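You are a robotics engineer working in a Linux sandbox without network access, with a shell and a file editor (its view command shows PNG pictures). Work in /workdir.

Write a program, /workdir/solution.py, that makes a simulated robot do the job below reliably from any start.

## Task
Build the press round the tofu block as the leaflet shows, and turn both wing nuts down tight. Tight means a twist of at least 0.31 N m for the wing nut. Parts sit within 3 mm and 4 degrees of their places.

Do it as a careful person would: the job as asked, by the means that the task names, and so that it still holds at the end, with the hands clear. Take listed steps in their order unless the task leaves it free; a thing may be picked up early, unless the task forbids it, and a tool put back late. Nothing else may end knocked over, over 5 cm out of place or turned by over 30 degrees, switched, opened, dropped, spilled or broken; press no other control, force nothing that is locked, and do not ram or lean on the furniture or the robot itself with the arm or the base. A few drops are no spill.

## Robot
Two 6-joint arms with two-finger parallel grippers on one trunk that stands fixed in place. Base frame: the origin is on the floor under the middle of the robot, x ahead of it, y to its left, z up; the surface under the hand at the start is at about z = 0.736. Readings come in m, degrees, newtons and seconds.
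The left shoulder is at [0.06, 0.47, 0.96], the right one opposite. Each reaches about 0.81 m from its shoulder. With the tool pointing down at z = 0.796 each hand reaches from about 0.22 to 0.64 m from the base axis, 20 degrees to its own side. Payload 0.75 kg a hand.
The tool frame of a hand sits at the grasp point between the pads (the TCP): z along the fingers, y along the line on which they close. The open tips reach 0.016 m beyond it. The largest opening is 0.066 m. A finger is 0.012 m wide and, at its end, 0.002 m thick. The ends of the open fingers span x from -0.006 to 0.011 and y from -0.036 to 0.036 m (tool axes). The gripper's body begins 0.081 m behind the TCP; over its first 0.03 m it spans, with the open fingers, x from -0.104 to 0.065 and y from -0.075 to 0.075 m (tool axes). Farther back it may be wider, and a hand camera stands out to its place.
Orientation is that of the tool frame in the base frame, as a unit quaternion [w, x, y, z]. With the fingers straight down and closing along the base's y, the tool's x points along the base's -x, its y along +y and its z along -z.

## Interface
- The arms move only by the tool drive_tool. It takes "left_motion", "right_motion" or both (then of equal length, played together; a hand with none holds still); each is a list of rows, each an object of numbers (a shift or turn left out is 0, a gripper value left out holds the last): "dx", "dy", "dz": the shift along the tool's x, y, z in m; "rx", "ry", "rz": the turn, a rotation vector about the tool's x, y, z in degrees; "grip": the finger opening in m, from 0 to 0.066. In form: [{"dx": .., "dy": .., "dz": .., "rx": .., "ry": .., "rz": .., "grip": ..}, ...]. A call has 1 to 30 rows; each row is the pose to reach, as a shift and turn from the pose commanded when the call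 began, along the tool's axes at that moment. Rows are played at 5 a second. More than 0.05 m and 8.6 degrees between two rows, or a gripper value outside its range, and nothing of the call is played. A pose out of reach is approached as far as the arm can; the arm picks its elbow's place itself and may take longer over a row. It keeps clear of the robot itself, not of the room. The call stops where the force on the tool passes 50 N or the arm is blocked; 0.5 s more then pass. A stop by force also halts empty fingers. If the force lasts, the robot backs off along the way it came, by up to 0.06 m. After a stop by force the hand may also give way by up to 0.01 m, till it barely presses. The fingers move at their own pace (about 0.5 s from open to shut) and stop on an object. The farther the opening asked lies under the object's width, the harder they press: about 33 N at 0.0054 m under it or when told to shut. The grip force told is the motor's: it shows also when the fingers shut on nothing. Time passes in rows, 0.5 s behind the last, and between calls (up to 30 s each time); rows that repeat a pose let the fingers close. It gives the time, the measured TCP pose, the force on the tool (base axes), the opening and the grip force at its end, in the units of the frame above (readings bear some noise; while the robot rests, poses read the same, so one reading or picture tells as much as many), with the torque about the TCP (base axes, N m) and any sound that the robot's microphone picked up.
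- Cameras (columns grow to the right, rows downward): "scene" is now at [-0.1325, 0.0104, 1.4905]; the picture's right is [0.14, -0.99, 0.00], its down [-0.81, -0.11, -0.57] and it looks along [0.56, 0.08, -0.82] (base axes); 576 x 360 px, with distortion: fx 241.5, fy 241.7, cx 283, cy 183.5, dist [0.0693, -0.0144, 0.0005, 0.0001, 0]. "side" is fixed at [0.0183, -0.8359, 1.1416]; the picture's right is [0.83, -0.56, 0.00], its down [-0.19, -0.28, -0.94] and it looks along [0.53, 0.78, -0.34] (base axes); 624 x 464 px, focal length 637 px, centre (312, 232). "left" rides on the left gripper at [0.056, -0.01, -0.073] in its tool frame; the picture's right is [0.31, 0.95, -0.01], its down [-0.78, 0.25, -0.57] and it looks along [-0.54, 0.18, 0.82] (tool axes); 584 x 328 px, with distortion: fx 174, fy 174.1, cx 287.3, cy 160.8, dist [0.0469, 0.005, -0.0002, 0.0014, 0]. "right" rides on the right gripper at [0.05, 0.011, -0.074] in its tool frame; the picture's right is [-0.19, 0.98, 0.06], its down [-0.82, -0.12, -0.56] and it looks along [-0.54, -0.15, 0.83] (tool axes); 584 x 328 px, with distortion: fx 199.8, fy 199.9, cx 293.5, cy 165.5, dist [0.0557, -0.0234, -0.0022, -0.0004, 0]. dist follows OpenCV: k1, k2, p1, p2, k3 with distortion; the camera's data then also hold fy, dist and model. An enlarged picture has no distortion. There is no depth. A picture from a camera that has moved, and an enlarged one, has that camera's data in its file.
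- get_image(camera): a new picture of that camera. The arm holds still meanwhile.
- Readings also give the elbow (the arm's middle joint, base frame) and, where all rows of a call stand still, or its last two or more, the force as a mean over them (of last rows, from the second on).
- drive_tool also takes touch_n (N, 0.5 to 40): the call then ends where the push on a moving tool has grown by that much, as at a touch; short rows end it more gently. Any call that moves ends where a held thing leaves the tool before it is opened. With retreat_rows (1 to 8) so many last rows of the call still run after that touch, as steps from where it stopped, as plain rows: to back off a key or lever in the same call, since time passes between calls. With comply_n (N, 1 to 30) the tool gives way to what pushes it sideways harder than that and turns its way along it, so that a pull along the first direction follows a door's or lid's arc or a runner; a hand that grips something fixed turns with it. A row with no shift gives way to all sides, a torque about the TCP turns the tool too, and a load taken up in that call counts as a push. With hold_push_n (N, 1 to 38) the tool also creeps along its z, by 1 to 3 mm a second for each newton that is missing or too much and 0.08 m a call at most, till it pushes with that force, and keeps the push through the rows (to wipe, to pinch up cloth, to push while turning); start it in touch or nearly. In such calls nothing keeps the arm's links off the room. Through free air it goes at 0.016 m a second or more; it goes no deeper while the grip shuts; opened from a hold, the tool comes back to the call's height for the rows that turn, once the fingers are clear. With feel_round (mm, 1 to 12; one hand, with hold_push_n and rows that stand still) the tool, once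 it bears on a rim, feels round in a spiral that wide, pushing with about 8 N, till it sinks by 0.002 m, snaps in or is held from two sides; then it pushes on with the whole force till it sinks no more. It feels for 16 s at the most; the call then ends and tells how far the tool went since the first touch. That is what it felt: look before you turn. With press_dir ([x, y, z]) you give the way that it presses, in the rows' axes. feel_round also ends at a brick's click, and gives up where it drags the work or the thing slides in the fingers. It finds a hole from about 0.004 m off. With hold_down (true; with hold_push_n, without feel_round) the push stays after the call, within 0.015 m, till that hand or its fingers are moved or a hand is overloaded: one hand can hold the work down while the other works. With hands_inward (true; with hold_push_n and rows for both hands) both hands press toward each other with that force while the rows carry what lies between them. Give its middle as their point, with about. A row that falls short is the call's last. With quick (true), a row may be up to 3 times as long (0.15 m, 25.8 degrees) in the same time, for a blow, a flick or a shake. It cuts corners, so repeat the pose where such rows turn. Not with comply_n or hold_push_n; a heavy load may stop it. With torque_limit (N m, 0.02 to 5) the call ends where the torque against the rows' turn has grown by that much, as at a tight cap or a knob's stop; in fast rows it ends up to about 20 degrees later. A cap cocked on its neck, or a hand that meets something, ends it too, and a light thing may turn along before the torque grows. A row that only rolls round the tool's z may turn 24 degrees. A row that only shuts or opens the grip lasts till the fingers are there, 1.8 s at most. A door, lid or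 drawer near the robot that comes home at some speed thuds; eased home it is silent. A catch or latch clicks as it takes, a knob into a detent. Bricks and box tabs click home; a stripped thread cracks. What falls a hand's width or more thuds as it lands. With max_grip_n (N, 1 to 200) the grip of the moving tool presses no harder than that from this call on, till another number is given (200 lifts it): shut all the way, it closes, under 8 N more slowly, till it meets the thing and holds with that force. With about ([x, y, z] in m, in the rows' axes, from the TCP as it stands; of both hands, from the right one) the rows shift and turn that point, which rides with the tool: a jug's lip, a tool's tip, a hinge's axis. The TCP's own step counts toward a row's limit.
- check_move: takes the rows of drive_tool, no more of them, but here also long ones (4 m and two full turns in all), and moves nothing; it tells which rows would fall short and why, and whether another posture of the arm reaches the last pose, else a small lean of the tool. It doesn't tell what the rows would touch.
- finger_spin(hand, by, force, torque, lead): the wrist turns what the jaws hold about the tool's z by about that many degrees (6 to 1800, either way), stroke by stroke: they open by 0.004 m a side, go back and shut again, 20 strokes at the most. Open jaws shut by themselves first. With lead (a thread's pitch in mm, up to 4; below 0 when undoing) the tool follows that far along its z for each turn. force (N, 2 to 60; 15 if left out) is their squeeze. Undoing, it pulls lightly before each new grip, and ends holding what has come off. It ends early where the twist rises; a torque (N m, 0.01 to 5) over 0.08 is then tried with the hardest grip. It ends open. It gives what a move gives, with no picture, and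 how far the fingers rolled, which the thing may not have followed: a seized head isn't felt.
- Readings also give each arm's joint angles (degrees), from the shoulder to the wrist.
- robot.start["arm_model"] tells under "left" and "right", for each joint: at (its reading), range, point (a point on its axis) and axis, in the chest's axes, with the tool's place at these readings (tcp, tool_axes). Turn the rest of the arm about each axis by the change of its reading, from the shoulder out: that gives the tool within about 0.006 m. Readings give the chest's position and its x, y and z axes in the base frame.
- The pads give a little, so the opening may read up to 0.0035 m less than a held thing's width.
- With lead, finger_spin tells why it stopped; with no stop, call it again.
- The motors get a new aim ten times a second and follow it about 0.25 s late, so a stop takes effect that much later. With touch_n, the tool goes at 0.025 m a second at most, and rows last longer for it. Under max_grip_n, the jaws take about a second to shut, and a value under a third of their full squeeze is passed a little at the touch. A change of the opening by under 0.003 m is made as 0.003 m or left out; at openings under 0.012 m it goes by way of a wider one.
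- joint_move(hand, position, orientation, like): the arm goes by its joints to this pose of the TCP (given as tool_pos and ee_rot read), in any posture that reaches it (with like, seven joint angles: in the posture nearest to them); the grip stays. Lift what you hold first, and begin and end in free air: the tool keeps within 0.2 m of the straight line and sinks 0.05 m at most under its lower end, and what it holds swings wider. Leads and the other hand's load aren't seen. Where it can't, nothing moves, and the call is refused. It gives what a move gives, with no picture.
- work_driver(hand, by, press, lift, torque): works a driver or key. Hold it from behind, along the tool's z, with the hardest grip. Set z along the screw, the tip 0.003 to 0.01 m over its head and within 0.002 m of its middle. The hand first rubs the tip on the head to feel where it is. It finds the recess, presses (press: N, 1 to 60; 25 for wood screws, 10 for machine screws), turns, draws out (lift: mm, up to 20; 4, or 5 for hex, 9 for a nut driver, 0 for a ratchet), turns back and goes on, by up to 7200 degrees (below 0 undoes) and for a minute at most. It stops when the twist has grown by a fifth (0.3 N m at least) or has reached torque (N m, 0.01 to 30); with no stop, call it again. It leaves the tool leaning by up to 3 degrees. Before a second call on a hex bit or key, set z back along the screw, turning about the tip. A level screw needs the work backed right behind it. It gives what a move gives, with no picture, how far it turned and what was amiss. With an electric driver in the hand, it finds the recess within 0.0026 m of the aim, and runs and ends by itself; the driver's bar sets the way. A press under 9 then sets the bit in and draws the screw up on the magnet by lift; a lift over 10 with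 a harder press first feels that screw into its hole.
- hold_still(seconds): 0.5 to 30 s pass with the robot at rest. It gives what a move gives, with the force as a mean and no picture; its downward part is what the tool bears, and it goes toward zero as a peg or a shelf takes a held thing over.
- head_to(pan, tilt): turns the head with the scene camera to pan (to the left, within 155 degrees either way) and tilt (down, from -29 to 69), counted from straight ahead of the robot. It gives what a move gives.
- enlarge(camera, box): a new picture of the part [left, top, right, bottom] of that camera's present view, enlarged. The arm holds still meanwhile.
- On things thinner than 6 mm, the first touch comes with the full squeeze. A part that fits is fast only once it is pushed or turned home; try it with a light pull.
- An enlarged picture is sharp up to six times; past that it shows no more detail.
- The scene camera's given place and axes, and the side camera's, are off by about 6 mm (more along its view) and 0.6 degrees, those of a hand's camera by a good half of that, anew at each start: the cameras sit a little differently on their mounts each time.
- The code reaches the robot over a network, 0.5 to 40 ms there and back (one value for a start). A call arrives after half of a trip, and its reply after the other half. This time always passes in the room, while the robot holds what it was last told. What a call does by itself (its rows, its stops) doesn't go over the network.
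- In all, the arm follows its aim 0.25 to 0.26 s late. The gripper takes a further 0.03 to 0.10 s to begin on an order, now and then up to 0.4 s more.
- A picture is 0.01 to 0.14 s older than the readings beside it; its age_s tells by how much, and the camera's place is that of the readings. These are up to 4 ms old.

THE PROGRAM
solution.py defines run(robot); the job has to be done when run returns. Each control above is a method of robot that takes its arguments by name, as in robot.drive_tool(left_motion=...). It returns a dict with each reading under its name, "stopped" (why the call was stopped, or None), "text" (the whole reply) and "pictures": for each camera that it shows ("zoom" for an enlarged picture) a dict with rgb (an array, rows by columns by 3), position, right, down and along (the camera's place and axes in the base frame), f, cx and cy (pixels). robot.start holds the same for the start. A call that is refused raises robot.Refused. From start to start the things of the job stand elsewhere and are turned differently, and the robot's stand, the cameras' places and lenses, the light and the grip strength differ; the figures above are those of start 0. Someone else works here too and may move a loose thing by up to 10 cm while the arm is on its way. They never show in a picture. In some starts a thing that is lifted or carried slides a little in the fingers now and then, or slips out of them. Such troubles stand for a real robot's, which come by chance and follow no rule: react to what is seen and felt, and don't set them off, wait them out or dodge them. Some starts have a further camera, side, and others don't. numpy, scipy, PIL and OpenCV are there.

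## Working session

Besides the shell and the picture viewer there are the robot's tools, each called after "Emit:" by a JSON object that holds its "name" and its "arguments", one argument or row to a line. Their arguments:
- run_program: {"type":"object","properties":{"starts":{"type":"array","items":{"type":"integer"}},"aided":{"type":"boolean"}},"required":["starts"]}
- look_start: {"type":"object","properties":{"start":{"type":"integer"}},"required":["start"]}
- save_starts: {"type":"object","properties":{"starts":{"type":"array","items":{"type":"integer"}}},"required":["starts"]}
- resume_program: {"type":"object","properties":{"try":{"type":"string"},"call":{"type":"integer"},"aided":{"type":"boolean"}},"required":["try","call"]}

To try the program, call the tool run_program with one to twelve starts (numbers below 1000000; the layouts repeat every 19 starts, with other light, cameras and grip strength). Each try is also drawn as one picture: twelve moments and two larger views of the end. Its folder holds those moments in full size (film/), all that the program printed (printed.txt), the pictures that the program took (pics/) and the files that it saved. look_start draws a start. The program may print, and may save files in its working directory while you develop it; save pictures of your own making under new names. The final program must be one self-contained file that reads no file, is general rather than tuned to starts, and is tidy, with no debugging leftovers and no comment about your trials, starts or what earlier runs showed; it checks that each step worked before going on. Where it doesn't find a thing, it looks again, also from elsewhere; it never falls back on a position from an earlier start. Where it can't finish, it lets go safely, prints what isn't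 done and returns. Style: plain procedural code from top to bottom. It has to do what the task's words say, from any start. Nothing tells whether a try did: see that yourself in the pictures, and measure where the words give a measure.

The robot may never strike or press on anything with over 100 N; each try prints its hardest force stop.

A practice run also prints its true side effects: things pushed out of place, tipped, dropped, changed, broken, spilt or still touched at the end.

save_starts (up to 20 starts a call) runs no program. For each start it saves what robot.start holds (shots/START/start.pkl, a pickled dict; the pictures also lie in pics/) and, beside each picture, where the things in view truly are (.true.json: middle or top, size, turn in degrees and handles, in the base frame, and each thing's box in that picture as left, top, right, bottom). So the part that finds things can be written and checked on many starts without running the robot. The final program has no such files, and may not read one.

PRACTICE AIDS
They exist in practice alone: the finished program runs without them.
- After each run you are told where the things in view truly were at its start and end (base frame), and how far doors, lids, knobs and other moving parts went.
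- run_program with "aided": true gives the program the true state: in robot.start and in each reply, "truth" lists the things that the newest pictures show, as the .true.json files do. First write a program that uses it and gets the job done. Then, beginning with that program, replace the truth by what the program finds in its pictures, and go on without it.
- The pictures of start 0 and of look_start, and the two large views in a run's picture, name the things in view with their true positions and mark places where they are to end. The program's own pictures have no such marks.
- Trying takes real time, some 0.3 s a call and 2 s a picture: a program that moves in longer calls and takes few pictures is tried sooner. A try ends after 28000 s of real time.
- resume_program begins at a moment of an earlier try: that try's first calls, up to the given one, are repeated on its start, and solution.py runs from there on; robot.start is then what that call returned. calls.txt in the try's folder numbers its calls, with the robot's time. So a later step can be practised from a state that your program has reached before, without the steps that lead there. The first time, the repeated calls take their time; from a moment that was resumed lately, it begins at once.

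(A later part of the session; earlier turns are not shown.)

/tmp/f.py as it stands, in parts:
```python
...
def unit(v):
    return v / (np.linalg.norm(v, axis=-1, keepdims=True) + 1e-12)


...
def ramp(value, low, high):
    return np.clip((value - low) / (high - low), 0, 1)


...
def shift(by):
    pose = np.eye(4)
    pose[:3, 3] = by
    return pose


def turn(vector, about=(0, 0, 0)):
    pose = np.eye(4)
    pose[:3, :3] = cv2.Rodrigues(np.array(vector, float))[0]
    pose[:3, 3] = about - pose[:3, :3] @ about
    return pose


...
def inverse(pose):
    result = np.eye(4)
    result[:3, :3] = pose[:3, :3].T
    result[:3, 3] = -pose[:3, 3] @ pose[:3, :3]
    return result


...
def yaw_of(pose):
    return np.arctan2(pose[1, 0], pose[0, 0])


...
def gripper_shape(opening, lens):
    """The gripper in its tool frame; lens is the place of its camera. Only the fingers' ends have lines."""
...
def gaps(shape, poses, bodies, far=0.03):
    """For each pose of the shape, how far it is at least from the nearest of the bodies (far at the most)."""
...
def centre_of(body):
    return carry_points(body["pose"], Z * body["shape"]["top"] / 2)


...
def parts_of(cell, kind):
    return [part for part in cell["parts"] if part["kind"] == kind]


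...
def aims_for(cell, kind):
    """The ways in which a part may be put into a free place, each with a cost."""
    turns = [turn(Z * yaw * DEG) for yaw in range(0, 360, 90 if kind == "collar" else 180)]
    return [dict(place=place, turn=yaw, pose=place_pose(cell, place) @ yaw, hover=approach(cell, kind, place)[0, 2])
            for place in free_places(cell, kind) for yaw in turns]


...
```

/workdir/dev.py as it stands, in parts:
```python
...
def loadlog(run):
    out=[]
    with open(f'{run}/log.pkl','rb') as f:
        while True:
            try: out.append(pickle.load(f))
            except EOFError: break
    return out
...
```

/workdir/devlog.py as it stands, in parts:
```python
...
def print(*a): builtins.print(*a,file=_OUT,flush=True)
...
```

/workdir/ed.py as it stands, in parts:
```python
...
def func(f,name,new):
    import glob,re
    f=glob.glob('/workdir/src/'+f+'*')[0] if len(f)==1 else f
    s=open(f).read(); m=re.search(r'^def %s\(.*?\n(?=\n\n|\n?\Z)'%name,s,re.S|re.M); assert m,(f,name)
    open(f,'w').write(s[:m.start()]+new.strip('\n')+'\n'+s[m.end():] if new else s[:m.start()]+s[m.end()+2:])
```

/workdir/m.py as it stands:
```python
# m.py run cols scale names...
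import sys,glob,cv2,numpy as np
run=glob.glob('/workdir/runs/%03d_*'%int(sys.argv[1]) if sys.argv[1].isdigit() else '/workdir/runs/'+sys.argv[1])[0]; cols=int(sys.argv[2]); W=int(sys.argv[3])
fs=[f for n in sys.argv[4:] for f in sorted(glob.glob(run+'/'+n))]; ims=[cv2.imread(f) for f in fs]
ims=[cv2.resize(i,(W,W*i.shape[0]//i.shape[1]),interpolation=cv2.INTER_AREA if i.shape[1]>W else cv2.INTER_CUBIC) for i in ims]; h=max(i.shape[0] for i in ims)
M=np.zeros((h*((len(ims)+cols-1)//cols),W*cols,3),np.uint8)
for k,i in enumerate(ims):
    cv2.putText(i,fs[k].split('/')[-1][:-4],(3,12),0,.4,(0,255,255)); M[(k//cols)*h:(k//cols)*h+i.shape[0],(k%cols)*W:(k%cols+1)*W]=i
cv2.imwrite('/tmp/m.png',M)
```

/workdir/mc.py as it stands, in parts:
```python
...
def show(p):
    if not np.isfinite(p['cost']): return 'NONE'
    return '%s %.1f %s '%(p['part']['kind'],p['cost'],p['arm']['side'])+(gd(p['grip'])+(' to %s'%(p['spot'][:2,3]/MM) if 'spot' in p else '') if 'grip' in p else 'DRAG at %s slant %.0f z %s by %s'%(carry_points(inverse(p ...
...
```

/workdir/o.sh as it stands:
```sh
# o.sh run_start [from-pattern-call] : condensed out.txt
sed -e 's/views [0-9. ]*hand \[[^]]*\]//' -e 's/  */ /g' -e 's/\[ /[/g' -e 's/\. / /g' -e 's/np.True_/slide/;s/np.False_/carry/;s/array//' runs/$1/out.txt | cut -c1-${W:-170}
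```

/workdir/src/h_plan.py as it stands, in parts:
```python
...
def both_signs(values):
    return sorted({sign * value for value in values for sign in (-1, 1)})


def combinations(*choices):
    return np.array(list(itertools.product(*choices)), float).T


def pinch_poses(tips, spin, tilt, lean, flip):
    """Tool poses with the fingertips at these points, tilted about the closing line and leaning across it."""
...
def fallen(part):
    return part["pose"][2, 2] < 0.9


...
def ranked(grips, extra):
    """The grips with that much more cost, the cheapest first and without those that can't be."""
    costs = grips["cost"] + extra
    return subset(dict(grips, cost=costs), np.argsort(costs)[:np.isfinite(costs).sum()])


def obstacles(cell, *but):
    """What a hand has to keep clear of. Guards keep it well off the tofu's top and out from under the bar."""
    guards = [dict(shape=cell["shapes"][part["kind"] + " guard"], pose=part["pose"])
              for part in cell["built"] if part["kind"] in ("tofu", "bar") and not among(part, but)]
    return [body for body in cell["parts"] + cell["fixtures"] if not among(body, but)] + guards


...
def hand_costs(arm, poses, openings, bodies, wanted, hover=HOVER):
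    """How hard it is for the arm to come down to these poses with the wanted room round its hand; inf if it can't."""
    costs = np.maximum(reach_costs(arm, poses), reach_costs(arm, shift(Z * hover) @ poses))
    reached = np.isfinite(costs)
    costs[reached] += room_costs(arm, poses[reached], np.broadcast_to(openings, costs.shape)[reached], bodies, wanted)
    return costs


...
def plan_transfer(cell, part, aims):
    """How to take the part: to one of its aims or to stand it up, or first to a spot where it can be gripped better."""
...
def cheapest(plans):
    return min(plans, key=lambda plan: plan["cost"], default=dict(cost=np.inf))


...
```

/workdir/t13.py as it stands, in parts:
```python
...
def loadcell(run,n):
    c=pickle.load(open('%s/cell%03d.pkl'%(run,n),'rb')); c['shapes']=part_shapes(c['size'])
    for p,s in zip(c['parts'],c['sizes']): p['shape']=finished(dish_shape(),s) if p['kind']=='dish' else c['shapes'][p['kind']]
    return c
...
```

```bash
cd /workdir; cat src/k_build.py; cat s2.py
```

```text
# ---------------------------------------------------------------- building the press

# In the leaflet's order: a part's places on the base (x, y, z in mm, and its turn), how far above them it starts to
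# engage, and the boards that it has to line up with.
STEPS = {"tofu": ([(0, 0, BED, 0)], 0, ()),
         "narrow side": ([(0, y, DECK, 0) for y in (0.35 - SIDE_Y, SIDE_Y - 0.35)], 0, ()),
         "wide end": ([(x, 0, DECK, 90) for x in (-END_X, END_X)], 20, ("narrow side",)),
         "wide side": ([(0, y, DECK + 20, 0) for y in (-SIDE_Y, SIDE_Y)], 20, ("wide end",)),
         "narrow end": ([(x, 0, DECK + 40, 90) for x in (-END_X, END_X)], 20, ("wide side",)),
         "plate": ([(0, 0, BED + TOFU, 0)], 18, ("wide side", "narrow end")),
         "bar": ([(0, 0, BED + TOFU + PLATE, 0)], 40, ()),
         "collar": ([(x, 0, BED + TOFU + PLATE + BAR, 0) for x in (-ROD_X, ROD_X)], 22, ()),
         "nut": ([(x, 0, BED + TOFU + PLATE + BAR + COLLAR, 90) for x in (-ROD_X, ROD_X)], 12, ())}
TOLERANCES = {"tofu": 1.6 * MM, "narrow side": 1.3 * MM, "wide end": 2 * MM, "plate": 1.5 * MM}


def free_places(cell, kind):
    return [place for place in STEPS[kind][0] if all(part["place"] != place for part in cell["built"])]


def place_pose(cell, place):
    return cell["base"]["pose"] @ level_pose(np.array(place[:3]) * cell["size"], place[3] * DEG)


def seat_pose(cell, kind, place):
    """Where a part is lowered. This follows the boards that are there; the first boards land clear of the bed."""
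    seat = shift(outward(cell, place) * 2.3 * MM * (kind == "narrow side")) @ place_pose(cell, place)
    posts = carry_points(cell["base"]["pose"], np.array(box_corners((-END_X, -SIDE_Y, 0), (END_X, SIDE_Y, 0))[::2])
                         * cell["size"]) * [1, 1, 0] + Z * seat[2, 3]
    rates, moves = [], []
    for board in (part for part in cell["built"] if part["kind"] in STEPS[kind][2]):
        own = place_pose(cell, board["place"])
        motion = twist(offset_from(board["pose"], own), own[:3, 3])
        for post in posts:
            on_board, on_seat = (abs(carry_points(inverse(pose), post)[1]) < 5 * MM for pose in (own, seat))
            if on_board and (on_seat or kind == "plate"):
                rates.append(np.c_[X, Y, np.cross(Z, post - seat[:3, 3])][:2])
                moves.append((carry_points(motion, post) - post)[:2])
    if rates:
        x, y, yaw = np.linalg.lstsq(np.concatenate(rates), np.concatenate(moves))[0]
        seat = twist(np.r_[x, y, 0, 0, 0, yaw], seat[:3, 3]) @ seat
    return seat


def aims_for(cell, kind):
    """The ways in which a part may be put into a free place, each with a cost."""
    turns = [turn(Z * yaw * DEG) for yaw in range(0, 360, 90 if kind == "collar" else 180)]
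    return [dict(place=place, turn=yaw, pose=place_pose(cell, place) @ yaw, hover=approach(cell, kind, place)[0, 2])
            for place in free_places(cell, kind) for yaw in turns]


def outward(cell, place):
    return cell["base"]["pose"][:3, :3] @ unit(np.r_[place[:2], 0])


def approach(cell, kind, place):
    """The shifts from a seat at which a part stops on its way in. The lowest boards come down wide of the tofu."""
    entry = STEPS[kind][1]
    stops = [(52, 9), (entry + 10, 4)] if place[2] == DECK else [(entry + 18, 0), (entry + 9, 0)]
    return np.array(stops + [(entry + 3, 0)]) @ [Z, outward(cell, place)] * cell["size"]


def lower_into(cell, arm, pose, height):
    """Lowers the load to that height over the pose. Where it catches, it is rubbed round, lifted and tried again.

    A wide end is only tried straight, as rubbing would roll the loose boards under it over.
    """
    goal, ends = pose @ inverse(arm["hold"]), load_ends(arm)
    aim, radius = goal, 0 if arm["held"]["kind"] == "wide end" else 1.2 * MM
    for way in [0 * X] * 3 + [X, -X, Y, -Y, 0 * X] * (radius > 0):
        caught = sink(cell, arm, aim, ends, height + 0.5 * MM)
        if caught < height + 2.5 * MM:
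            return True
        steer(cell, arm, goal, ends, 0, radius)
        print('      rub', difference(goal, hand_pose(arm)) / U6)
        if height_over(arm, goal, ends) > caught - 1.5 * MM:
            aim = shift(way * radius) @ goal
            line_up(cell, arm, shift(Z * (caught + 2.5 * MM)) @ aim, ends, 0.8 * MM, False)
    return False


def best_aim(cell, arm, width):
    part = arm["held"]
    aims = aims_for(cell, part["kind"])
    costs = place_costs(cell, arm, part, aims, inverse(arm["hold"])[None], width)[:, 0]
    if not np.isfinite(costs.min()):
        raise Failed(f"the {part['kind']} sits badly in the fingers")
    if part["kind"] == "nut":
        costs += [0.5 * joints_for(arm, aim["pose"] @ inverse(arm["hold"]))[5] for aim in aims]
    print('   aim', aims[costs.argmin()]['place'], costs.min())
    return aims[costs.argmin()]


def bring_over(cell, arm, aim, stops):
    """Takes the load to one stop over its seat after the other, by sight."""
    for stop in stops:
        check_load(cell, arm)
        seat = seat_pose(cell, arm["held"]["kind"], aim["place"]) @ aim["turn"]
        line_up(cell, arm, shift(stop) @ seat @ inverse(arm["hold"]), load_ends(arm),
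                0.7 * MM + 0.15 * length(stop - stops[-1]))
    return seat


def press_view(cell):
    return scene_view(cell, carry_points(cell["base"]["pose"], 1.1 * cell["base"]["shape"]["corners"]))


def check_seat(cell, arm, part):
    """Checks that the part sits down in its place. Where the hand's camera doubts that, the head's one decides."""
    seen = look(cell, arm, part, np.r_[[1.5 * MM] * 3, 2 * DEG, DEG, DEG], part["pose"][:3, :3])
    seat = turned_like(place_pose(cell, part["place"]), part["pose"])
    offset = difference(seat, part["pose"])
    print('   PLACED', part["kind"], offset / U6)
    down = carry_points(part["pose"], part_ends(part))[:, 2].max() < seat[2, 3] + 3 * MM
    if seen and down and length(offset[:3]) < 0.015:
        part["pose"] = twist(offset * [1, 1, 0, 0, 0, 1], seat[:3, 3]) @ seat
        return
    set_grip(cell, arm, 0, grip_force(cell, part))
    if arm["opening"] > 2 * MM:
        arm["held"], part["pose"] = part, hand_pose(arm) @ arm["hold"]
        unbuild(cell, part)
        raise Failed(f"the {part['kind']} clings to a finger")
    park(cell)
    doubted, part["pose"] = part["pose"], seat
    if not refit(cell, [press_view(cell)], [part], MM, DEG) or part["match"] < 0.85 or astray(cell, part) > 2.5 * MM:
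        part["pose"] = doubted
        raise Failed(f"the {part['kind']} does not sit down in its place")


def settle(cell, arm, place):
    """Slides the load, which is at its seat, exactly into its place and lets go. The plate is kept off the tofu."""
    part = arm["held"]
    if part["kind"] in TOLERANCES and see_load(cell, arm):
        goal, ends = turned_like(place_pose(cell, place), part["pose"]) @ inverse(arm["hold"]), load_ends(arm)
        height = height_over(arm, goal, ends)
        if part["kind"] == "plate" and height < 0.5 * MM:
            step_to(cell, arm, shift(Z * (2 * MM - height)) @ hand_pose(arm), ends, False)
        if abs(level_misses(arm, goal, ends)).max() > 3.5 * MM:
            step_to(cell, arm, goal, ends, False)
        centre(cell, arm, goal, ends, 0.45 * TOLERANCES[part["kind"]], 1)
    let_go(cell, arm, 0.055)
    part["place"] = place
    check_seat(cell, arm, part)


def seat_part(cell, arm, aim, seat):
    """Lowers the load into the seat, draws it to the true place once it has engaged, and sets it down there.

    A board in its notches and what the tofu bears are let go just before they touch, so that they drag nothing along.
    """
    kind = arm["held"]["kind"]
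    if STEPS[kind][2]:
        if not lower_into(cell, arm, seat, 5.5 * MM):
            return False
        seat = place_pose(cell, aim["place"]) @ aim["turn"]
        centre(cell, arm, seat @ inverse(arm["hold"]), load_ends(arm), 1.2 * MM, 0.5)
    drop = 2 * MM if kind in ("plate", "bar", "collar") else 1.2 * MM * len(STEPS[kind][2])
    if not lower_into(cell, arm, seat, drop):
        return False
    settle(cell, arm, aim["place"])
    return True


def put_in(cell, arm, grip):
    part = arm["held"]
    aim = best_aim(cell, arm, grip["width"])
    stops = approach(cell, part["kind"], aim["place"])
    travel(cell, arm, joints_for(arm, shift(stops[0]) @ aim["pose"] @ inverse(arm["hold"])))
    for _ in range(3 if part["kind"] == "nut" else 2):
        seat = bring_over(cell, arm, aim, stops[1:])
        if start_nut(cell, arm, aim) if part["kind"] == "nut" else seat_part(cell, arm, aim, seat):
            cell["built"].append(part)
            return
    raise Failed(f"the {part['kind']} does not go into its place")


def astray(cell, part, ends=1.0):
    """How far a built part is from its place, at that share of the way from its middle to its farther end."""
    seat, points = turned_like(place_pose(cell, part["place"]), part["pose"]), ends * part_ends(part)
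    return np.linalg.norm(carry_points(part["pose"], points) - carry_points(seat, points), axis=1).max()


def unbuild(cell, part):
    """Counts the part and all that rests on it as not built. Tells whether that can be, which a nut on top forbids."""
    later = list(STEPS)[list(STEPS).index(part["kind"]) + 1:]
    on_top = [other for other in cell["built"] if other["kind"] in later
              and (part["kind"] != "collar" or other["place"][0] == part["place"][0])]
    free = all(other["kind"] != "nut" for other in on_top)
    cell["built"] = [other for other in cell["built"] if not (free and among(other, on_top + [part]))]
    return free


def measure_press(cell):
    """Measures the press part by part. Gives the views by which it did."""
    views, press = [press_view(cell)], press_parts(cell)
    if not refit_press(cell, views):
        raise Failed("the press is not where it was")
    freedoms = [sliding(part, 0.7 * MM, 0.6 * DEG) for part in press if not covered(cell, part)]
    freedoms[0]["members"] += [part for part in press if covered(cell, part)]
    freedoms.append(freedom(frame_parts(cell), cell["base"]["pose"][:3, 3], [0.7 * MM, 0.7 * MM, 0, 0, 0, 0.3 * DEG]))
    fit(views, press, freedoms, loose_parts(cell))
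    return views


def inspect(cell):
    """Measures the press with the arms away. A part that has left its place is looked for."""
    park(cell)
    views = measure_press(cell)
    for part in [part for part in cell["built"][::-1] if part["match"] < 0.8 and part["seen"] > 32
                 and not covered(cell, part)]:
        faint = part["match"] < 0.5 and part["kind"] != "nut"
        print('  DOUBT', part['kind'], part['match'], part['seen'])
        if not refit(cell, views, [part], 2 * MM, 1.5 * DEG) and faint and unbuild(cell, part):
            forget_part(cell, part)
            raise Failed(f"the {part['kind']} has left its place")


def best_grip(cell, part, which):
    """The best plan for taking the part where it is by a grip with that property."""
    grips, plans = grips_on(cell, part), []
    for arm in cell["arms"]:
        options = pick_options(cell, arm, part, subset(grips, grips[which]))
        plans += [dict(cost=cost, arm=arm, grip=subset(options, 0)) for cost in options["cost"][:1]]
    return cheapest(plans)


def straighten(cell):
    """Measures the press, and sets right the lowest parts for as long as nothing holds them in their places.

    If the tofu has shifted under the upper boards, these are taken off again, once.
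    """
    for lap in range(4):
        inspect(cell)
        print('  INSPECT', *['%s %.2f %s' % (p['kind'][::7], p['match'], (offset_from(p['pose'], place_pose(cell, p['place'])) / U6)[[0, 1, 5]]) for p in cell['built']])
        if 5 < len(cell["built"]) < 10 and astray(cell, cell["built"][0]) > 2.9 * MM and not cell["rebuilt"]:
            cell.update(rebuilt=True, built=cell["built"][:5])
            clear_press(cell)
        count = len(cell["built"])
        movable = cell["built"][:3 if count < 5 else int(count == 5)] + cell["built"][9:] * (count == 10)
        strays = [part for part in movable if astray(cell, part) > TOLERANCES[part["kind"]] * (1 + 0.2 * lap)]
        plan = best_grip(cell, strays[0], "placing") if strays else dict(cost=np.inf)
        if not np.isfinite(plan["cost"]):
            return
        print('ADJUST', strays[0]['kind'], '%.1f' % plan['cost'], plan['arm']['side'], gd(plan['grip']))
        take_hold(cell, plan["arm"], strays[0], plan["grip"], grip_force(cell, strays[0]))
        settle(cell, plan["arm"], strays[0]["place"])


def clear_press(cell):
    """Takes off whatever lies on the press without being in a place, from the top down."""
    for part in sorted(loose_parts(cell), key=lambda part: -centre_of(part)[2]):
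        if centre_of(part)[2] > TABLE + DECK * MM and gaps(part["shape"], [part["pose"]], press_parts(cell))[0] < 0.025:
            plan = best_grip(cell, part, "balanced")
            if not np.isfinite(plan["cost"]):
                raise Failed(f"the {part['kind']} can't be taken off the press")
            print('CLEAR', part['kind'], '%.1f' % plan['cost'], plan['arm']['side'], gd(plan['grip']))
            pick_up(cell, plan["arm"], part, plan["grip"])
            put_away(cell, plan["arm"], part["pose"])


def build_in(cell, kind):
    clear_press(cell)
    straighten(cell)
    park(cell)
    cell["press view"] = press_view(cell)
    for _ in range(7):
        aims = aims_for(cell, kind)
        plan = cheapest(plan_transfer(cell, part, aims) for part in loose_parts(cell) if part["kind"] == kind)
        if not np.isfinite(plan["cost"]):
            raise Failed(f"no {kind} is found where a hand can take it")
        print('PLAN', plan['part']['kind'], '%.1f' % plan['cost'], plan['arm']['side'], gd(plan['grip']) if 'grip' in plan else 'DRAG', (plan['slide'], difference(plan['part']['pose'], plan['spot']) / U6) if 'spot' in plan else '')
        if "drag" in plan:
            drag(cell, plan)
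        elif "spot" in plan:
            stage(cell, plan)
        elif fallen(plan["part"]):
            stage(cell, dict(plan, spot=plan["part"]["pose"], slide=False))
        else:
            pick_up(cell, plan["arm"], plan["part"], plan["grip"])
            put_in(cell, plan["arm"], plan["grip"])
            return
    raise Failed(f"the {kind} could not be brought within reach")


T0=time.time(); _do_step=do_step; _run=run
def do_step(cell,*a):
    if a[0]=="narrow side":
        while dish_offset(cell)>0.72 and cell["dish moves"]<3: return_dish(cell); say('dish offset %.2f'%dish_offset(cell))
        raise RuntimeError("dev stop")
    _do_step(cell,*a); save(cell)
def run(robot):
    import traceback
    ROB[0]=Log(robot)
    try: _run(ROB[0]); truth(CELL[0],say)
    except Exception as e: print(traceback.format_exc()); say('EXC',repr(e)[:200])
    T=[l for l in open('out.txt') if l.startswith(('Trouble','Not done','The press'))]
    say('built',len(CELL[0]['built']),'real %.0f'%(time.time()-T0),*[l.strip()[:70] for l in T[-7:]])
```

```bash
cd /workdir; grep -n "def gaps" -A28 src/*.py | cut -d- -f3- | head -60; grep -n "def dish_shape" -A16 src/b_shapes.py; grep -n "def review" -A40 src/g_look.py; grep -n "def find_dish" -A40 src/g_look.py
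```

```text
src/b_shapes.py:210:def gaps(shape, poses, bodies, far=0.03):
    """For each pose of the shape, how far it is at least from the nearest of the bodies (far at the most)."""
    result = np.full(len(poses), far)
    for body in bodies:
        other = body["shape"]
        local = inverse(body["pose"]) @ np.asarray(poses)
        axes = local[:, :3, :3].swapaxes(1, 2)
        corners = shape["corners"] @ axes + local[:, None, :3, 3]
        apart = np.maximum(corners.min(1) - other["corners"].max(0), other["corners"].min(0) - corners.max(1))
        near = np.flatnonzero(apart.max(1) < far)
        if len(near):
            crossed = np.cross((shape["edges"] @ axes[near])[:, :, None], other["edges"]).reshape(len(near), -1, 3)
            ways = np.concatenate([unit(crossed + 1e-6), shape["faces"] @ axes[near],
                                   np.tile(other["faces"], (len(near), 1, 1))], 1).swapaxes(1, 2)
            own, theirs = (np.float32(points @ ways) for points in (corners[near], other["corners"]))
            low, high = (end.reduceat(own, shape["firsts"], 1)[:, :, None] for end in (np.minimum, np.maximum))
            under, over = (end.reduceat(theirs, other["firsts"], 1)[:, None] for end in (np.minimum, np.maximum))
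            result[near] = np.minimum(result[near], np.maximum(low - over, under - high).max(3).min((1, 2)))
    return result


def centre_of(body):
    return carry_points(body["pose"], Z * body["shape"]["top"] / 2)


def lowest(shape, poses):
    poses = np.asarray(poses)
    return (poses[..., 2, :3] @ shape["corners"].T).min(-1) + poses[..., 2, 3]

130:def dish_shape():
131-    shape = new_shape()
132-    add_solid(shape, box_corners((-69, -37, 0), (69, 37, DISH_FLOOR)), BLUE)
133-    for out, along, far, half in ((X, Y, 72.5, 31), (-X, Y, 72.5, 31), (Y, X, 40.5, 63), (-Y, X, 40.5, 63)):
134-        a, b = out * far + along * half, out * far - along * half
135-        add_line(shape, a + 8 * Z, b + 8 * Z, out, Z, 1.0, BLUE)
136-        add_line(shape, a - 2 * out, b - 2 * out, out, -Z, 1.0, BLUE, 0.5)
137-        add_line(shape, a + 8 * Z - 3 * out, b + 8 * Z - 3 * out, -out, Z, 0.5, BLUE, 0.5)
138-        add_solid(shape, box_corners(b - 3 * out - 5 * along, a + 5 * along + 8 * Z), BLUE)
139-    return shape
140-
141-
142-def tofu_shape(wide):
143-    shape = new_shape()
144-    add_block(shape, 114, wide, 0, TOFU, 2.5, WHITE)
145-    return shape
146-
425:def review(cell):
426-    """Looks over the table with the arms away, and finds again whatever is not where it was thought to be."""
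427-    park(cell)
428-    views, press = table_views(cell), press_parts(cell)
429-    if not refit_press(cell, views):
430-        find_press_again(cell, views)
431-    loose = loose_parts(cell)  # DEV
432-    before = [part["pose"] for part in loose]  # DEV
433-    cell["parts"] = press + [part for part in loose_parts(cell)
434-                             if refit(cell, views, [part], 3 * MM, 3 * DEG) or part["kind"] == "dish"]
435-    print('  review', *['%s %.2f %s%s' % (p['kind'], p['match'], (difference(b, p['pose']) / U6)[[0, 1, 5]], '' if among(p, cell['parts']) else ' LOST') for p, b in zip(loose, before) if p['match'] < .88 or length(difference(b, p['pose'])[:3]) > 1.5 * MM])
436-    dish_known = parts_of(cell, "tofu") and parts_of(cell, "dish")
437-    for kind in missing_kinds(cell):
438-        find_lost(cell, kind)
439-    if parts_of(cell, "tofu") and not dish_known:
440-        find_dish(cell, parts_of(cell, "tofu")[0]["pose"])
441-
442-
110:def find_dish(cell, near):
111-    """Finds the dish and its size near that pose by its edges and blue area, unless it shows better where it was."""
112-    known = parts_of(cell, "dish")
113-    cell["parts"] = [part for part in cell["parts"] if not among(part, known)]
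114-    pose = level_pose(np.r_[near[:2, 3], TABLE], yaw_of(near))
115-    view = scene_view(cell, pose[:3, 3] + Z * 0.02 + ring_ways(8) * 0.11)
116-    dishes = [dict(kind="dish", shape=finished(dish_shape(), size), pose=pose)
117-              for size in np.arange(0.91, 1.14, 0.02) * MM]
118-    for dish in dishes:
119-        fit([view], [dish], [sliding(dish, 8 * MM, 5 * DEG)], cell["parts"])
120-    print('  dish', [round(d['match'], 2) for d in known + dishes])
121-    blue = (view["paints"][..., BLUE] - 0.65) * ~covered_by(view, cell["parts"])
122-    best = max(known + dishes, key=lambda dish: dish["match"] * max(blue[covered_by(view, [dish])].sum(), 1))
123-    best.update({"home": dish["home"] for dish in known if "home" in dish})
124-    cell["parts"].append(best)
125-
126-
127-def parts_of(cell, kind):
128-    return [part for part in cell["parts"] if part["kind"] == kind]
129-
130-
131-def forget_part(cell, part):
132-    cell["parts"] = [other for other in cell["parts"] if other is not part]
133-
134-
135-def press_parts(cell):
136-    return [cell["base"]] + cell["built"]
137-
138-
139-def frame_parts(cell):
140-    """The boards and the plate, which can slide on the base together."""
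141-    return cell["built"][1:10]
142-
143-
144-def loose_parts(cell):
145-    return [part for part in cell["parts"] if not among(part, press_parts(cell))]
146-
147-
148-def covered(cell, part):
149-    """Whether the part lies so deep under the plate that too little of it shows to measure it."""
150-    return part["kind"] in ("tofu", "narrow side") and not free_places(cell, "plate")
```

```bash
cd /workdir; W=150 ./o.sh 055_start124 | head -70; ls runs | tail -12
```

```text
 search wide side [('0.89', ([628., 197., 736.])), ('0.51', array([811., -141., 736.]))]
 review
 dish [0.74, 0.75, 0.76, 0.8, 0.78, 0.84, 0.66, 0.6, 0.81, 0.51, 0.76, 0.76]
 TRUE yaw -98.0
 checkpoint 35
 [38] look base m 0.93/452 moved [-0.2 0 0 0 0 -0 ]
 [43] look base m 0.94/424 moved [-0.1 0.2 0 0 0 0.1]
 [52] look base m 0.97/417 moved [0.2 -0.7 0 0 0 -0.6]
 TRUE yaw -91.0
 checkpoint 53
 INSPECT
PLAN dish 5.9 right DRAG 
 [61] look dish m 0.76/39 moved [-4.1 -0.1 0 0 0 -0.5]
 [61] look dish m 0.72/52 moved [-6.5 -0.5 0 0 0 3.1]
 [61] look dish m 0.50/36 moved [-6.8 -0.6 0 0 0 3.7]
 [61] look dish m 0.28/54 moved [-4.2 1 0 0 0 -0.3]
 centre [1.5 0.8 2.2 0.4 -0.2 -0.2] 1.8
 centre [-0.3 -0.8 -0.3 0.6 0.6 -1 ] 1.0
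 sink 1.4 [-1.4 -1 -0.4 -0.3 -0.7 -0.2]
 sink -1.3 [-0.3 0.9 -2.1 0.3 -1.3 0.1]
 sink -3.5 [-0.3 0.5 -2.3 0.3 -1.3 -0 ]
 pressing [-0.6 -0.3 -5.7 0 -1.3 -0.1] [-9.2, -6.3, 9.9]
 review tofu 0.70 [0 0 0.] LOST dish 0.70 [0 0 0.]
 near tofu 0.90/345 [667.9 -77.4 24.9] [-86.2 0.1 -179.4]
 [90] NEAR tofu [672 -80 757.6] True
 dish [0.3, 0.76, 0.75, 0.74, 0.72, 0.77, 0.75, 0.57, 0.58, 0.79, 0.51, 0.52, 0.73]
PLAN dish 5.9 right DRAG 
 [96] look dish m 0.83/64 moved [-3.9 1.9 0 0 0 -1.2]
 [96] look dish m 0.77/69 moved [-5.4 2.8 0 0 0 0.5]
 [96] look dish m 0.33/93 moved [-4.2 -1 0 0 0 -1.5]
 [96] look dish m 0.66/42 moved [-5 -0.5 0 0 0 0.3]
 centre [-0.2 -0 0.1 0.1 -0 0.1] 0.2
 sink 2.6 [-0.6 0.9 2.7 -0.2 -0.1 -0.3]
 sink 0.4 [-0.2 0.6 2.3 -0.2 -0.2 -0.4]
 sink -1.8 [0.1 1.1 2.3 -0.3 -0.5 -0.4]
 pressing [1.4 2.2 1.8 -0.1 -0.9 -0.5] [-2.8, -2.7, 7.3]
 review tofu 0.70 [0 0 0.] LOST dish 0.70 [0 0 0.]
 near tofu 0.85/355 [670 -75.7 25.6] [93.2 0 0 ]
 [124] NEAR tofu [668 -76 757.6] True
 dish [0.04, 0.65, 0.68, 0.65, 0.67, 0.81, 0.85, 0.65, 0.54, 0.49, 0.49, 0.46, 0.46]
PLAN dish 6.1 right DRAG 
 [130] look dish m 0.85/57 moved [-4.9 -0.5 0 0 0 1.2]
 [130] look dish m 0.83/58 moved [-5 -0.4 0 0 0 1.1]
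 [130] look dish m 0.65/35 moved [-6 -0.5 0 0 0 3.6]
 [130] look dish m 0.63/71 moved [-4.7 -10.4 0 0 0 1.1]
 centre [2.4 0.4 2.2 0.2 -0.7 -0.2] 2.6
 centre [-0.1 1.2 -0.2 1.2 0.5 -1 ] 1.3
 sink 1.5 [-3 -1.4 -4.4 -0.4 0 -0.3]
 pressing [-1.9 -0.9 -5.5 -0.6 -0.7 -0.3] [-6.2, -5.3, 8.6]
 review tofu 0.70 [0 0 0.] LOST dish 0.70 [0 0 0.]
 near tofu 0.91/306 [670.3 -75.7 24.8] [-86.2 0.3 1.1]
 [156] NEAR tofu [668 -76 757.6] True
 dish [0.05, 0.75, 0.75, 0.77, 0.72, 0.87, 0.75, 0.65, 0.55, 0.53, 0.49, 0.52, 0.49]
PLAN dish 6.1 right DRAG 
 [162] look dish m 0.70/36 moved [-3.8 -0 0 0 0 -0.6]
 [162] look dish m 0.62/50 moved [-5.8 -0.5 0 0 0 3.3]
 [162] look dish m 0.53/58 moved [-5.3 0.6 0 0 0 0.9]
 [162] look dish m 0.57/35 moved [-5.8 -0.5 0 0 0 3.3]
 centre [0.8 -2.4 -1.2 -0.2 0.2 -0 ] 2.6
 centre [0.6 0.1 -0.1 1 0.5 -0.4] 0.5
 sink 1.6 [-1.7 -1.3 -2.3 -0.1 -0.2 0.1]
 pressing [-1.6 -1.5 -5.4 -0.1 -0.2 -0.1] [-2.3, -0.8, 6.8]
 review tofu 0.70 [0 0 0.] LOST dish 0.70 [0 0 0.]
 near tofu 0.83/333 [669.9 -75.8 25.6] [93.3 0 0 ]
 [187] NEAR tofu [668 -76 757.6] True
 dish [0.04, 0.67, 0.74, 0.69, 0.79, 0.79, 0.81, 0.66, 0.53, 0.54, 0.52, 0.49, 0.45]
PLAN dish 6.0 right DRAG 
 [193] look dish m 0.87/34 moved [-3.6 -0.2 0 0 0 -0.2]
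 [193] look dish m 0.67/34 moved [-5.9 -1 0 0 0 6 ]
 [193] look dish m 0.69/35 moved [-5.9 -1 0 0 0 5.7]
053_start29
053_start67
054_start105
054_start124
054_start143
054_start67
055_start105
055_start124
055_start143
055_start32
056_start124
057_start124
```

```bash
cd /workdir; cat hs.py | head -20; cat mc.py; cat ed.py; ls runs/055_start124 | head -20; grep -n "DISH_FLOOR" src/b_shapes.py | head -2; grep -n "def gripper_shape" -A22 src/b_shapes.py
```

```text
# hs.py glob : nut start heights: truth vs hand cameras vs head camera
import sys,re,glob,pickle,os
from dev import loadlog,loadpic,picfiles
exec(''.join(open(f).read() for f in sorted(glob.glob('/workdir/src/*.py'))))
z=lambda t:(t['foot_top_z'][0]+t['foot_top_z'][1]+t['centre'][2])/3*1e3
def loadcell(f):
    cell=pickle.load(open(f,'rb')); cell['shapes']=part_shapes(cell['size'])
    for p,s in zip(cell['parts'],cell['sizes']): p['shape']=finished(dish_shape(),s) if p['kind']=='dish' else cell['shapes'][p['kind']]
    return cell
if __name__=='__main__':
  E=[]
  for run in sorted(glob.glob('runs/'+sys.argv[1])):
    lines=open(run+'/out.txt').read().split('\n'); k=[i for i,l in enumerate(lines) if l.startswith('  STROKE')]
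    if not k: continue
    n0=[int(l.split()[1]) for l in lines[:k[0]] if 'checkpoint' in l][-1]; cell=loadcell(run+'/cell%03d.pkl'%n0); size=cell['size']*1e3
    LL=loadlog(run); L={r['n']:r for n,kw,r in LL}; K={r['n']:(n,kw) for n,kw,r in LL}; nuts=built_nuts(cell); tr=[[],[]]; own=[[],[]]
    for l in lines:
        m=re.match(r'\s+\[(\d+)\] look',l)
        if m: n=int(m[1])
        if l.startswith('  STROKE') and 'twirl' in l:
# mc.py : Monte Carlo of tofu/dish placements for the planner
from hs import *
import time
np.set_printoptions(suppress=True, linewidth=200, precision=0)
def gd(g):
    P=g['pose']; z=P[:3,2]; return 'at %s tilt %.0f lean %.0f'%((carry_points(P,[.0027,0,.016])/MM).round(),np.arctan2(z[0],-z[2])/DEG,np.arcsin(z[1])/DEG)
def show(p):
    if not np.isfinite(p['cost']): return 'NONE'
    return '%s %.1f %s '%(p['part']['kind'],p['cost'],p['arm']['side'])+(gd(p['grip'])+(' to %s'%(p['spot'][:2,3]/MM) if 'spot' in p else '') if 'grip' in p else 'DRAG at %s slant %.0f z %s by %s'%(carry_points(inverse(p['part']['pose'])@p['tool'],FINGERTIP)/MM,np.arccos(-p['tool'][2,2])/DEG,p['tool'][:3,2]*100,p['drag'][:2,3]/MM))
def back(c,dish,home):
    x, y, yaw = combinations(*[(-1, -0.5, 0, 0.5, 1)] * 3); home=turned_like(home,dish['pose'])
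    spots = np.array([twist(offset, home[:3, 3]) @ home for offset in np.c_[x, y, 0 * x, np.outer(yaw, Z) * 12] * 0.02])
    return staging_plan(c,[dish],spots@inverse(dish['pose']),x**2+y**2+yaw**2)
if __name__=='__main__':
    R=np.random.default_rng(int(sys.argv[1]))
    for k in range(int(sys.argv[2])):
        c=loadcell(['runs/047_start29/cell053.pkl','runs/047_start32/cell070.pkl'][k%2]); t=parts_of(c,'tofu')[0]; d=parts_of(c,'dish')[0]
        while k>1:
            d['pose']=level_pose((R.uniform(.64,.73),R.uniform(-.13,.04),TABLE),R.uniform(62,118)*DEG); off=np.r_[R.uniform(-14,14),R.uniform(-14,14),4]
            t['pose']=d['pose']@level_pose(off*MM,R.uniform(-6,6)*DEG)
            if gaps(t['shape'],[shift(Z*MM)@t['pose']],[d])[0]>0 and gaps(d["shape"],[d["pose"]],obstacles(c,t,d))[0]>0.005 and np.hypot(t["pose"][0,3]-.066,abs(t["pose"][1,3]+.005)-.47)<.765: break
        t0=time.time(); p=plan_transfer(c,t,aims_for(c,'tofu')); t1=time.time()
        s='%s yaw %.0f in dish %s: %s (%.0fs)'%(t['pose'][:2,3]/MM,yaw_of(t['pose'])/DEG,(inverse(d['pose'])@t['pose'])[:2,3]/MM,show(p),t1-t0)
        home=d['pose']; d['pose']=p['spot'] if 'spot' in p else level_pose((.52,-.06,TABLE),60*DEG); c['parts']=[c['base'],d]
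        print(s,'| back',show(back(c,d,home))[5:],'(%.0fs)'%(time.time()-t1),flush=True)
def sub(f,a,b,n=1):
    import glob
    f=glob.glob('/workdir/src/'+f+'*')[0] if len(f)==1 else f
    s=open(f).read(); assert a in s,(f,a); assert n==0 or s.count(a)==1,(f,a,s.count(a)); open(f,'w').write(s.replace(a,b))
def func(f,name,new):
    import glob,re
    f=glob.glob('/workdir/src/'+f+'*')[0] if len(f)==1 else f
    s=open(f).read(); m=re.search(r'^def %s\(.*?\n(?=\n\n|\n?\Z)'%name,s,re.S|re.M); assert m,(f,name)
    open(f,'w').write(s[:m.start()]+new.strip('\n')+'\n'+s[m.end():] if new else s[:m.start()]+s[m.end()+2:])
calls.txt
cell035.pkl
cell053.pkl
cell404.pkl
film
film.png
log.pkl
look038_0.jpg
look038_1.jpg
look043_0.jpg
look043_1.jpg
look052_0.jpg
look052_1.jpg
look061_0.jpg
look061_1.jpg
look096_0.jpg
look096_1.jpg
look130_0.jpg
look130_1.jpg
look162_0.jpg
11:WING_SPAN, WING, DISH_FLOOR, TIP = 42, 3.7, 4, 16
132:    add_solid(shape, box_corners((-69, -37, 0), (69, 37, DISH_FLOOR)), BLUE)
181:def gripper_shape(opening, lens):
182-    """The gripper in its tool frame; lens is the place of its camera. Only the fingers' ends have lines."""
183-    shape = new_shape()
184-    sections = ((-2.3, 7.7, 0, 1.6, TIP), (-14.4, 14.2, 3.4, 16.6, -17), (-28, 28, 5, 27, -40), (-27, 27, 6, 27, -50),
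185-                (-20, 20, 6, 27, -72))
186-    for side in (-1, 1):
187-        levels = np.array([[(x, side * (opening / MM / 2 + y), z) for x, y in ((x0, y0), (x1, y0), (x1, y1), (x0, y1))]
188-                           for x0, x1, y0, y1, z in sections])
189-        tip, upper = levels[:2]
190-        faces = unit(np.cross(np.roll(tip, -1, 0) - tip, upper - tip))
191-        faces *= np.sign(((tip - levels[:2].mean((0, 1))) * faces).sum(1))[:, None]
192-        for i in range(4):
193-            add_line(shape, tip[i], upper[i], faces[i - 1], faces[i], 0.1, BLACK)
194-            add_line(shape, tip[i - 1], tip[i], faces[i - 1], Z, 0.1, BLACK)
195-        add_solid(shape, np.concatenate(levels[:2]), BLACK)
196-        add_solid(shape, np.concatenate(levels[1:]), BLACK)
197-    rail = box_corners((-20, -75, -101), (20, 75, -74))
198-    flange = box_corners((-21, -75, -101), (21, 75, -96)) + box_corners((-37, -20, -101), (37, 20, -96))
199-    motor = box_corners((-42, -16, -190), (20, 16, -101))
200-    bracket = [(x, y, z) for y in (-22, 22)
201-               for x, z in ((-42, -135), (-42, -116), (-104, -92), (-118, -116), (-76, -140))]
202-    camera = box_corners(lens / MM - (10, 15, 24), lens / MM + (20, 15, 6))
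203-    for corners in (rail, flange, motor, bracket, camera):
```

```bash
cd /workdir; export PYTHONPATH=$PYTHONPATH:/workdir; rm -rf /tmp/src_055; cp -r src /tmp/src_055
cat > /tmp/e.py <<'EOF'
from ed import *
func('h','tow_plan','''
def tow_plan(cell, group):
    """How to draw the dish nearer with the shut fingers set inside its rim, where there is no room to pinch it.

    They lean so far that their tips come first. Drawn off its middle, the dish swings round like a trailer.
    """
    plans, others, (tofu, dish) = [], obstacles(cell, *group), group
    *tips, tilt, lean, flip, radial = combinations(range(-60, 61, 15), both_signs((30, 33)), [6], both_signs(TILTS),
                                                   LEANS[3:], (0, 180), (0, 1))
    levers = np.transpose(tips) * dish["shape"]["size"]
    touches = pinch_poses(levers, 0 * tilt, tilt, lean * np.sign(tips[1]), flip)
    ways = unit(levers * np.c_[radial, 0 * radial + 1, 0 * radial])
    swings = 0.06 * np.cross(levers, ways)[:, 2] / ((levers ** 2).sum(1) + 0.045 ** 2)
    motions = np.array([shift(0.07 * way) @ turn(Z * swing, lever) for way, swing, lever in zip(ways, swings, levers)])
    tools, motions = dish["pose"] @ touches, dish["pose"] @ motions @ inverse(dish["pose"])
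    common = 6 + (lean + abs(tilt)) / 40 + (abs(tips[1]) - 30) / 6 + failure_costs(cell, dish, touches)
    common += 4 * ramp(gaps(dish["shape"], motions @ dish["pose"], others), 0.015, 0)
    for arm in cell["arms"]:
        costs = common + np.mean([hand_costs(arm, poses, 0.0, others, 7 * MM) for poses in (tools, motions @ tools)], 0)
        costs += 3 * ramp(gaps(gripper_shape(0.0, arm["mount"][:3, 3]), tools, [tofu]), 3 * MM, -3 * MM)
        costs -= 3 * ways @ dish["pose"][:3, :3].T @ unit((arm["shoulder"] - centre_of(dish)) * [1, 1, 0])
        best = costs.argmin()
        plans.append(dict(cost=costs[best], arm=arm, part=dish, group=group, tool=tools[best], drag=motions[best]))
    return cheapest(plans)
''')
func('h','grips_on','''
def failure_costs(cell, part, poses):
    """What it costs that the hand has failed before at these poses in the part's frame."""
    return sum(0.6 * (abs(poses - pose).max((1, 2)) < 0.05) for kind, pose in cell["failed grips"]
               if kind == part["kind"])


def grips_on(cell, part):
    """Poses of the tool in the part's frame, with their widths and costs."""
    pinches, maker = (FALLEN_PINCHES, fallen_grips) if fallen(part) else (PINCHES, upright_grips)
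    families = [maker(part, *pinch) for pinch in pinches[part["kind"]]]
    grips = {name: np.concatenate([family[name] for family in families]) for name in families[0]}
    return ranked(grips, failure_costs(cell, part, grips["pose"]))
''')
EOF
python /tmp/e.py
cat > /tmp/q.py <<'EOF'
from mc import *
import glob
for r in ['055_start124','055_start105','055_start143','054_start67','053_start29','055_start32']:
    fs=sorted(glob.glob('runs/%s/cell*.pkl'%r))
    c=loadcell(fs[1]); t=parts_of(c,'tofu')[0]; d=parts_of(c,'dish')[0]
    t0=time.time(); p=tow_plan(c,[t,d]); t1=time.time(); q=plan_transfer(c,t,aims_for(c,'tofu'))
    print(r,t['pose'][:2,3]/MM,'dish',d['pose'][:2,3]/MM,'yaw %.0f'%(yaw_of(d['pose'])/DEG),'size %.2f %.2f'%(d['shape']['size']/MM,c['size']/MM),(inverse(d['pose'])@t['pose'])[:2,3]/MM)
    print('   ',show(p),'%.1fs'%(t1-t0),'gap %.1f'%(gaps(gripper_shape(0.,p['arm']['mount'][:3,3]),[p['tool']],[t])[0]/MM),'to',(p['drag']@t['pose'])[:2,3]/MM,'turn %.0f'%(yaw_of(p['drag'])/DEG)); print('   ',show(q))
EOF
python /tmp/q.py 2>&1 | tail -30
```

```text
055_start124 [665. -78.] dish [670. -71.] yaw 92 size 1.01 1.08 [-7.  5.]
    dish 5.8 right DRAG at [-45.  33.   6.] slant 36 z [ 59.   2. -81.] by [ 73. 300.] 2.7s gap 1.5 to [611. -99.] turn -30
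    dish 5.8 right DRAG at [-45.  33.   6.] slant 36 z [ 59.   2. -81.] by [ 73. 300.]
055_start105 [666. -84.] dish [669. -75.] yaw 95 size 0.97 1.08 [-9.  3.]
    dish 6.4 right DRAG at [-29.  32.   6.] slant 42 z [ 67.   6. -74.] by [ 38. 258.] 2.8s gap 0.1 to [ 604. -104.] turn -25
    dish 6.4 right DRAG at [-29.  32.   6.] slant 42 z [ 67.   6. -74.] by [ 38. 258.]
055_start143 [664. -76.] dish [667. -66.] yaw 96 size 0.97 1.08 [-9.  4.]
    dish 6.8 right DRAG at [44. 32.  6.] slant 42 z [ 55.  39. -74.] by [   2. -327.] 2.7s gap 0.9 to [615. -60.] turn 30
    dish 6.8 right DRAG at [44. 32.  6.] slant 42 z [ 55.  39. -74.] by [   2. -327.]
054_start67 [674. -97.] dish [675. -89.] yaw 93 size 0.99 1.08 [-7.  1.]
    dish 4.8 right DRAG at [-45.  33.   6.] slant 36 z [ 59.   3. -81.] by [ 84. 300.] 2.7s gap 3.6 to [ 619. -120.] turn -30
    dish 4.8 right DRAG at [-45.  33.   6.] slant 36 z [ 59.   3. -81.] by [ 84. 300.]
053_start29 [683. -88.] dish [686. -79.] yaw 92 size 0.97 1.08 [-8.  2.]
    dish 4.9 right DRAG at [-58.  32.   6.] slant 36 z [ 59.   2. -81.] by [ 94. 315.] 2.5s gap 3.4 to [ 636. -111.] turn -31
    dish 4.9 right DRAG at [-58.  32.   6.] slant 36 z [ 59.   2. -81.] by [ 94. 315.]
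055_start32 [ 713. -103.] dish [698. -98.] yaw 94 size 1.01 0.94 [ -5. -15.]
    dish 5.0 right DRAG at [15. 30.  6.] slant 37 z [ 46.  39. -80.] by [ -67. -194.] 2.7s gap 19.2 to [646. -94.] turn 16
    dish 5.0 right DRAG at [15. 30.  6.] slant 37 z [ 46.  39. -80.] by [ -67. -194.]
```

```bash
cd /workdir; export PYTHONPATH=$PYTHONPATH:/workdir; grep -n "def tow_plan" -A26 src/h_plan.py; python - <<'EOF'
from dev import loadlog
L=loadlog('runs/055_start124')
k=0
for n,kw,r in L:
    for t in r.get('truth',[]) or []:
        if 'dish' in str(t.get('name')) or t.get('name','').endswith('tofu'):
            print(r['n'],t); k+=1
    if k>5: break
EOF
```

```text
332:def tow_plan(cell, group):
333-    """How to draw the dish nearer with the shut fingers set inside its rim, where there is no room to pinch it.
334-
335-    They lean so far that their tips come first. Drawn off its middle, the dish swings round like a trailer.
336-    """
337-    plans, others, (tofu, dish) = [], obstacles(cell, *group), group
338-    *tips, tilt, lean, flip, radial = combinations(range(-60, 61, 15), both_signs((30, 33)), [6], both_signs(TILTS),
339-                                                   LEANS[3:], (0, 180), (0, 1))
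340-    levers = np.transpose(tips) * dish["shape"]["size"]
341-    touches = pinch_poses(levers, 0 * tilt, tilt, lean * np.sign(tips[1]), flip)
342-    ways = unit(levers * np.c_[radial, 0 * radial + 1, 0 * radial])
343-    swings = 0.06 * np.cross(levers, ways)[:, 2] / ((levers ** 2).sum(1) + 0.045 ** 2)
344-    motions = np.array([shift(0.07 * way) @ turn(Z * swing, lever) for way, swing, lever in zip(ways, swings, levers)])
345-    tools, motions = dish["pose"] @ touches, dish["pose"] @ motions @ inverse(dish["pose"])
346-    common = 6 + (lean + abs(tilt)) / 40 + (abs(tips[1]) - 30) / 6 + failure_costs(cell, dish, touches)
347-    common += 4 * ramp(gaps(dish["shape"], motions @ dish["pose"], others), 0.015, 0)
348-    for arm in cell["arms"]:
349-        costs = common + np.mean([hand_costs(arm, poses, 0.0, others, 7 * MM) for poses in (tools, motions @ tools)], 0)
350-        costs += 3 * ramp(gaps(gripper_shape(0.0, arm["mount"][:3, 3]), tools, [tofu]), 3 * MM, -3 * MM)
351-        costs -= 3 * ways @ dish["pose"][:3, :3].T @ unit((arm["shoulder"] - centre_of(dish)) * [1, 1, 0])
352-        best = costs.argmin()
353-        plans.append(dict(cost=costs[best], arm=arm, part=dish, group=group, tool=tools[best], drag=motions[best]))
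354-    return cheapest(plans)
355-
356-
357-def cheapest(plans):
358-    return min(plans, key=lambda plan: plan["cost"], default=dict(cost=np.inf))
```

```bash
cd /workdir; export PYTHONPATH=$PYTHONPATH:/workdir; python m.py 055_start124 2 700 look061_0.jpg look061_1.jpg look096_0.jpg look096_1.jpg
```

```text
(no output)
```

```bash
cd /workdir; ls /tmp/src_055 /tmp/q.py; head -c 300 solution.py; ls runs | tail -3
```

```text
/tmp/q.py

/tmp/src_055:
a_geometry.py
b_shapes.py
c_vision.py
d_search.py
e_kinematics.py
f_motion.py
g_look.py
h_plan.py
i_steps.py
j_base.py
k_build.py
l_nuts.py
n_run.py
import numpy as np
from scipy.spatial.transform import Rotation as R
def run(robot):
    M=R.from_quat(np.roll(robot.start['right_ee_rot'],-1)).as_matrix().T
    def go(v,g,n=4):
        d=M@v/1000/n
        r=robot.drive_tool(right_motion=[dict(dx=d[0]*k,dy=d[1]*k,dz=d[2]*k,grip=g/1000) for k in ra055_start32
056_start124
057_start124
```

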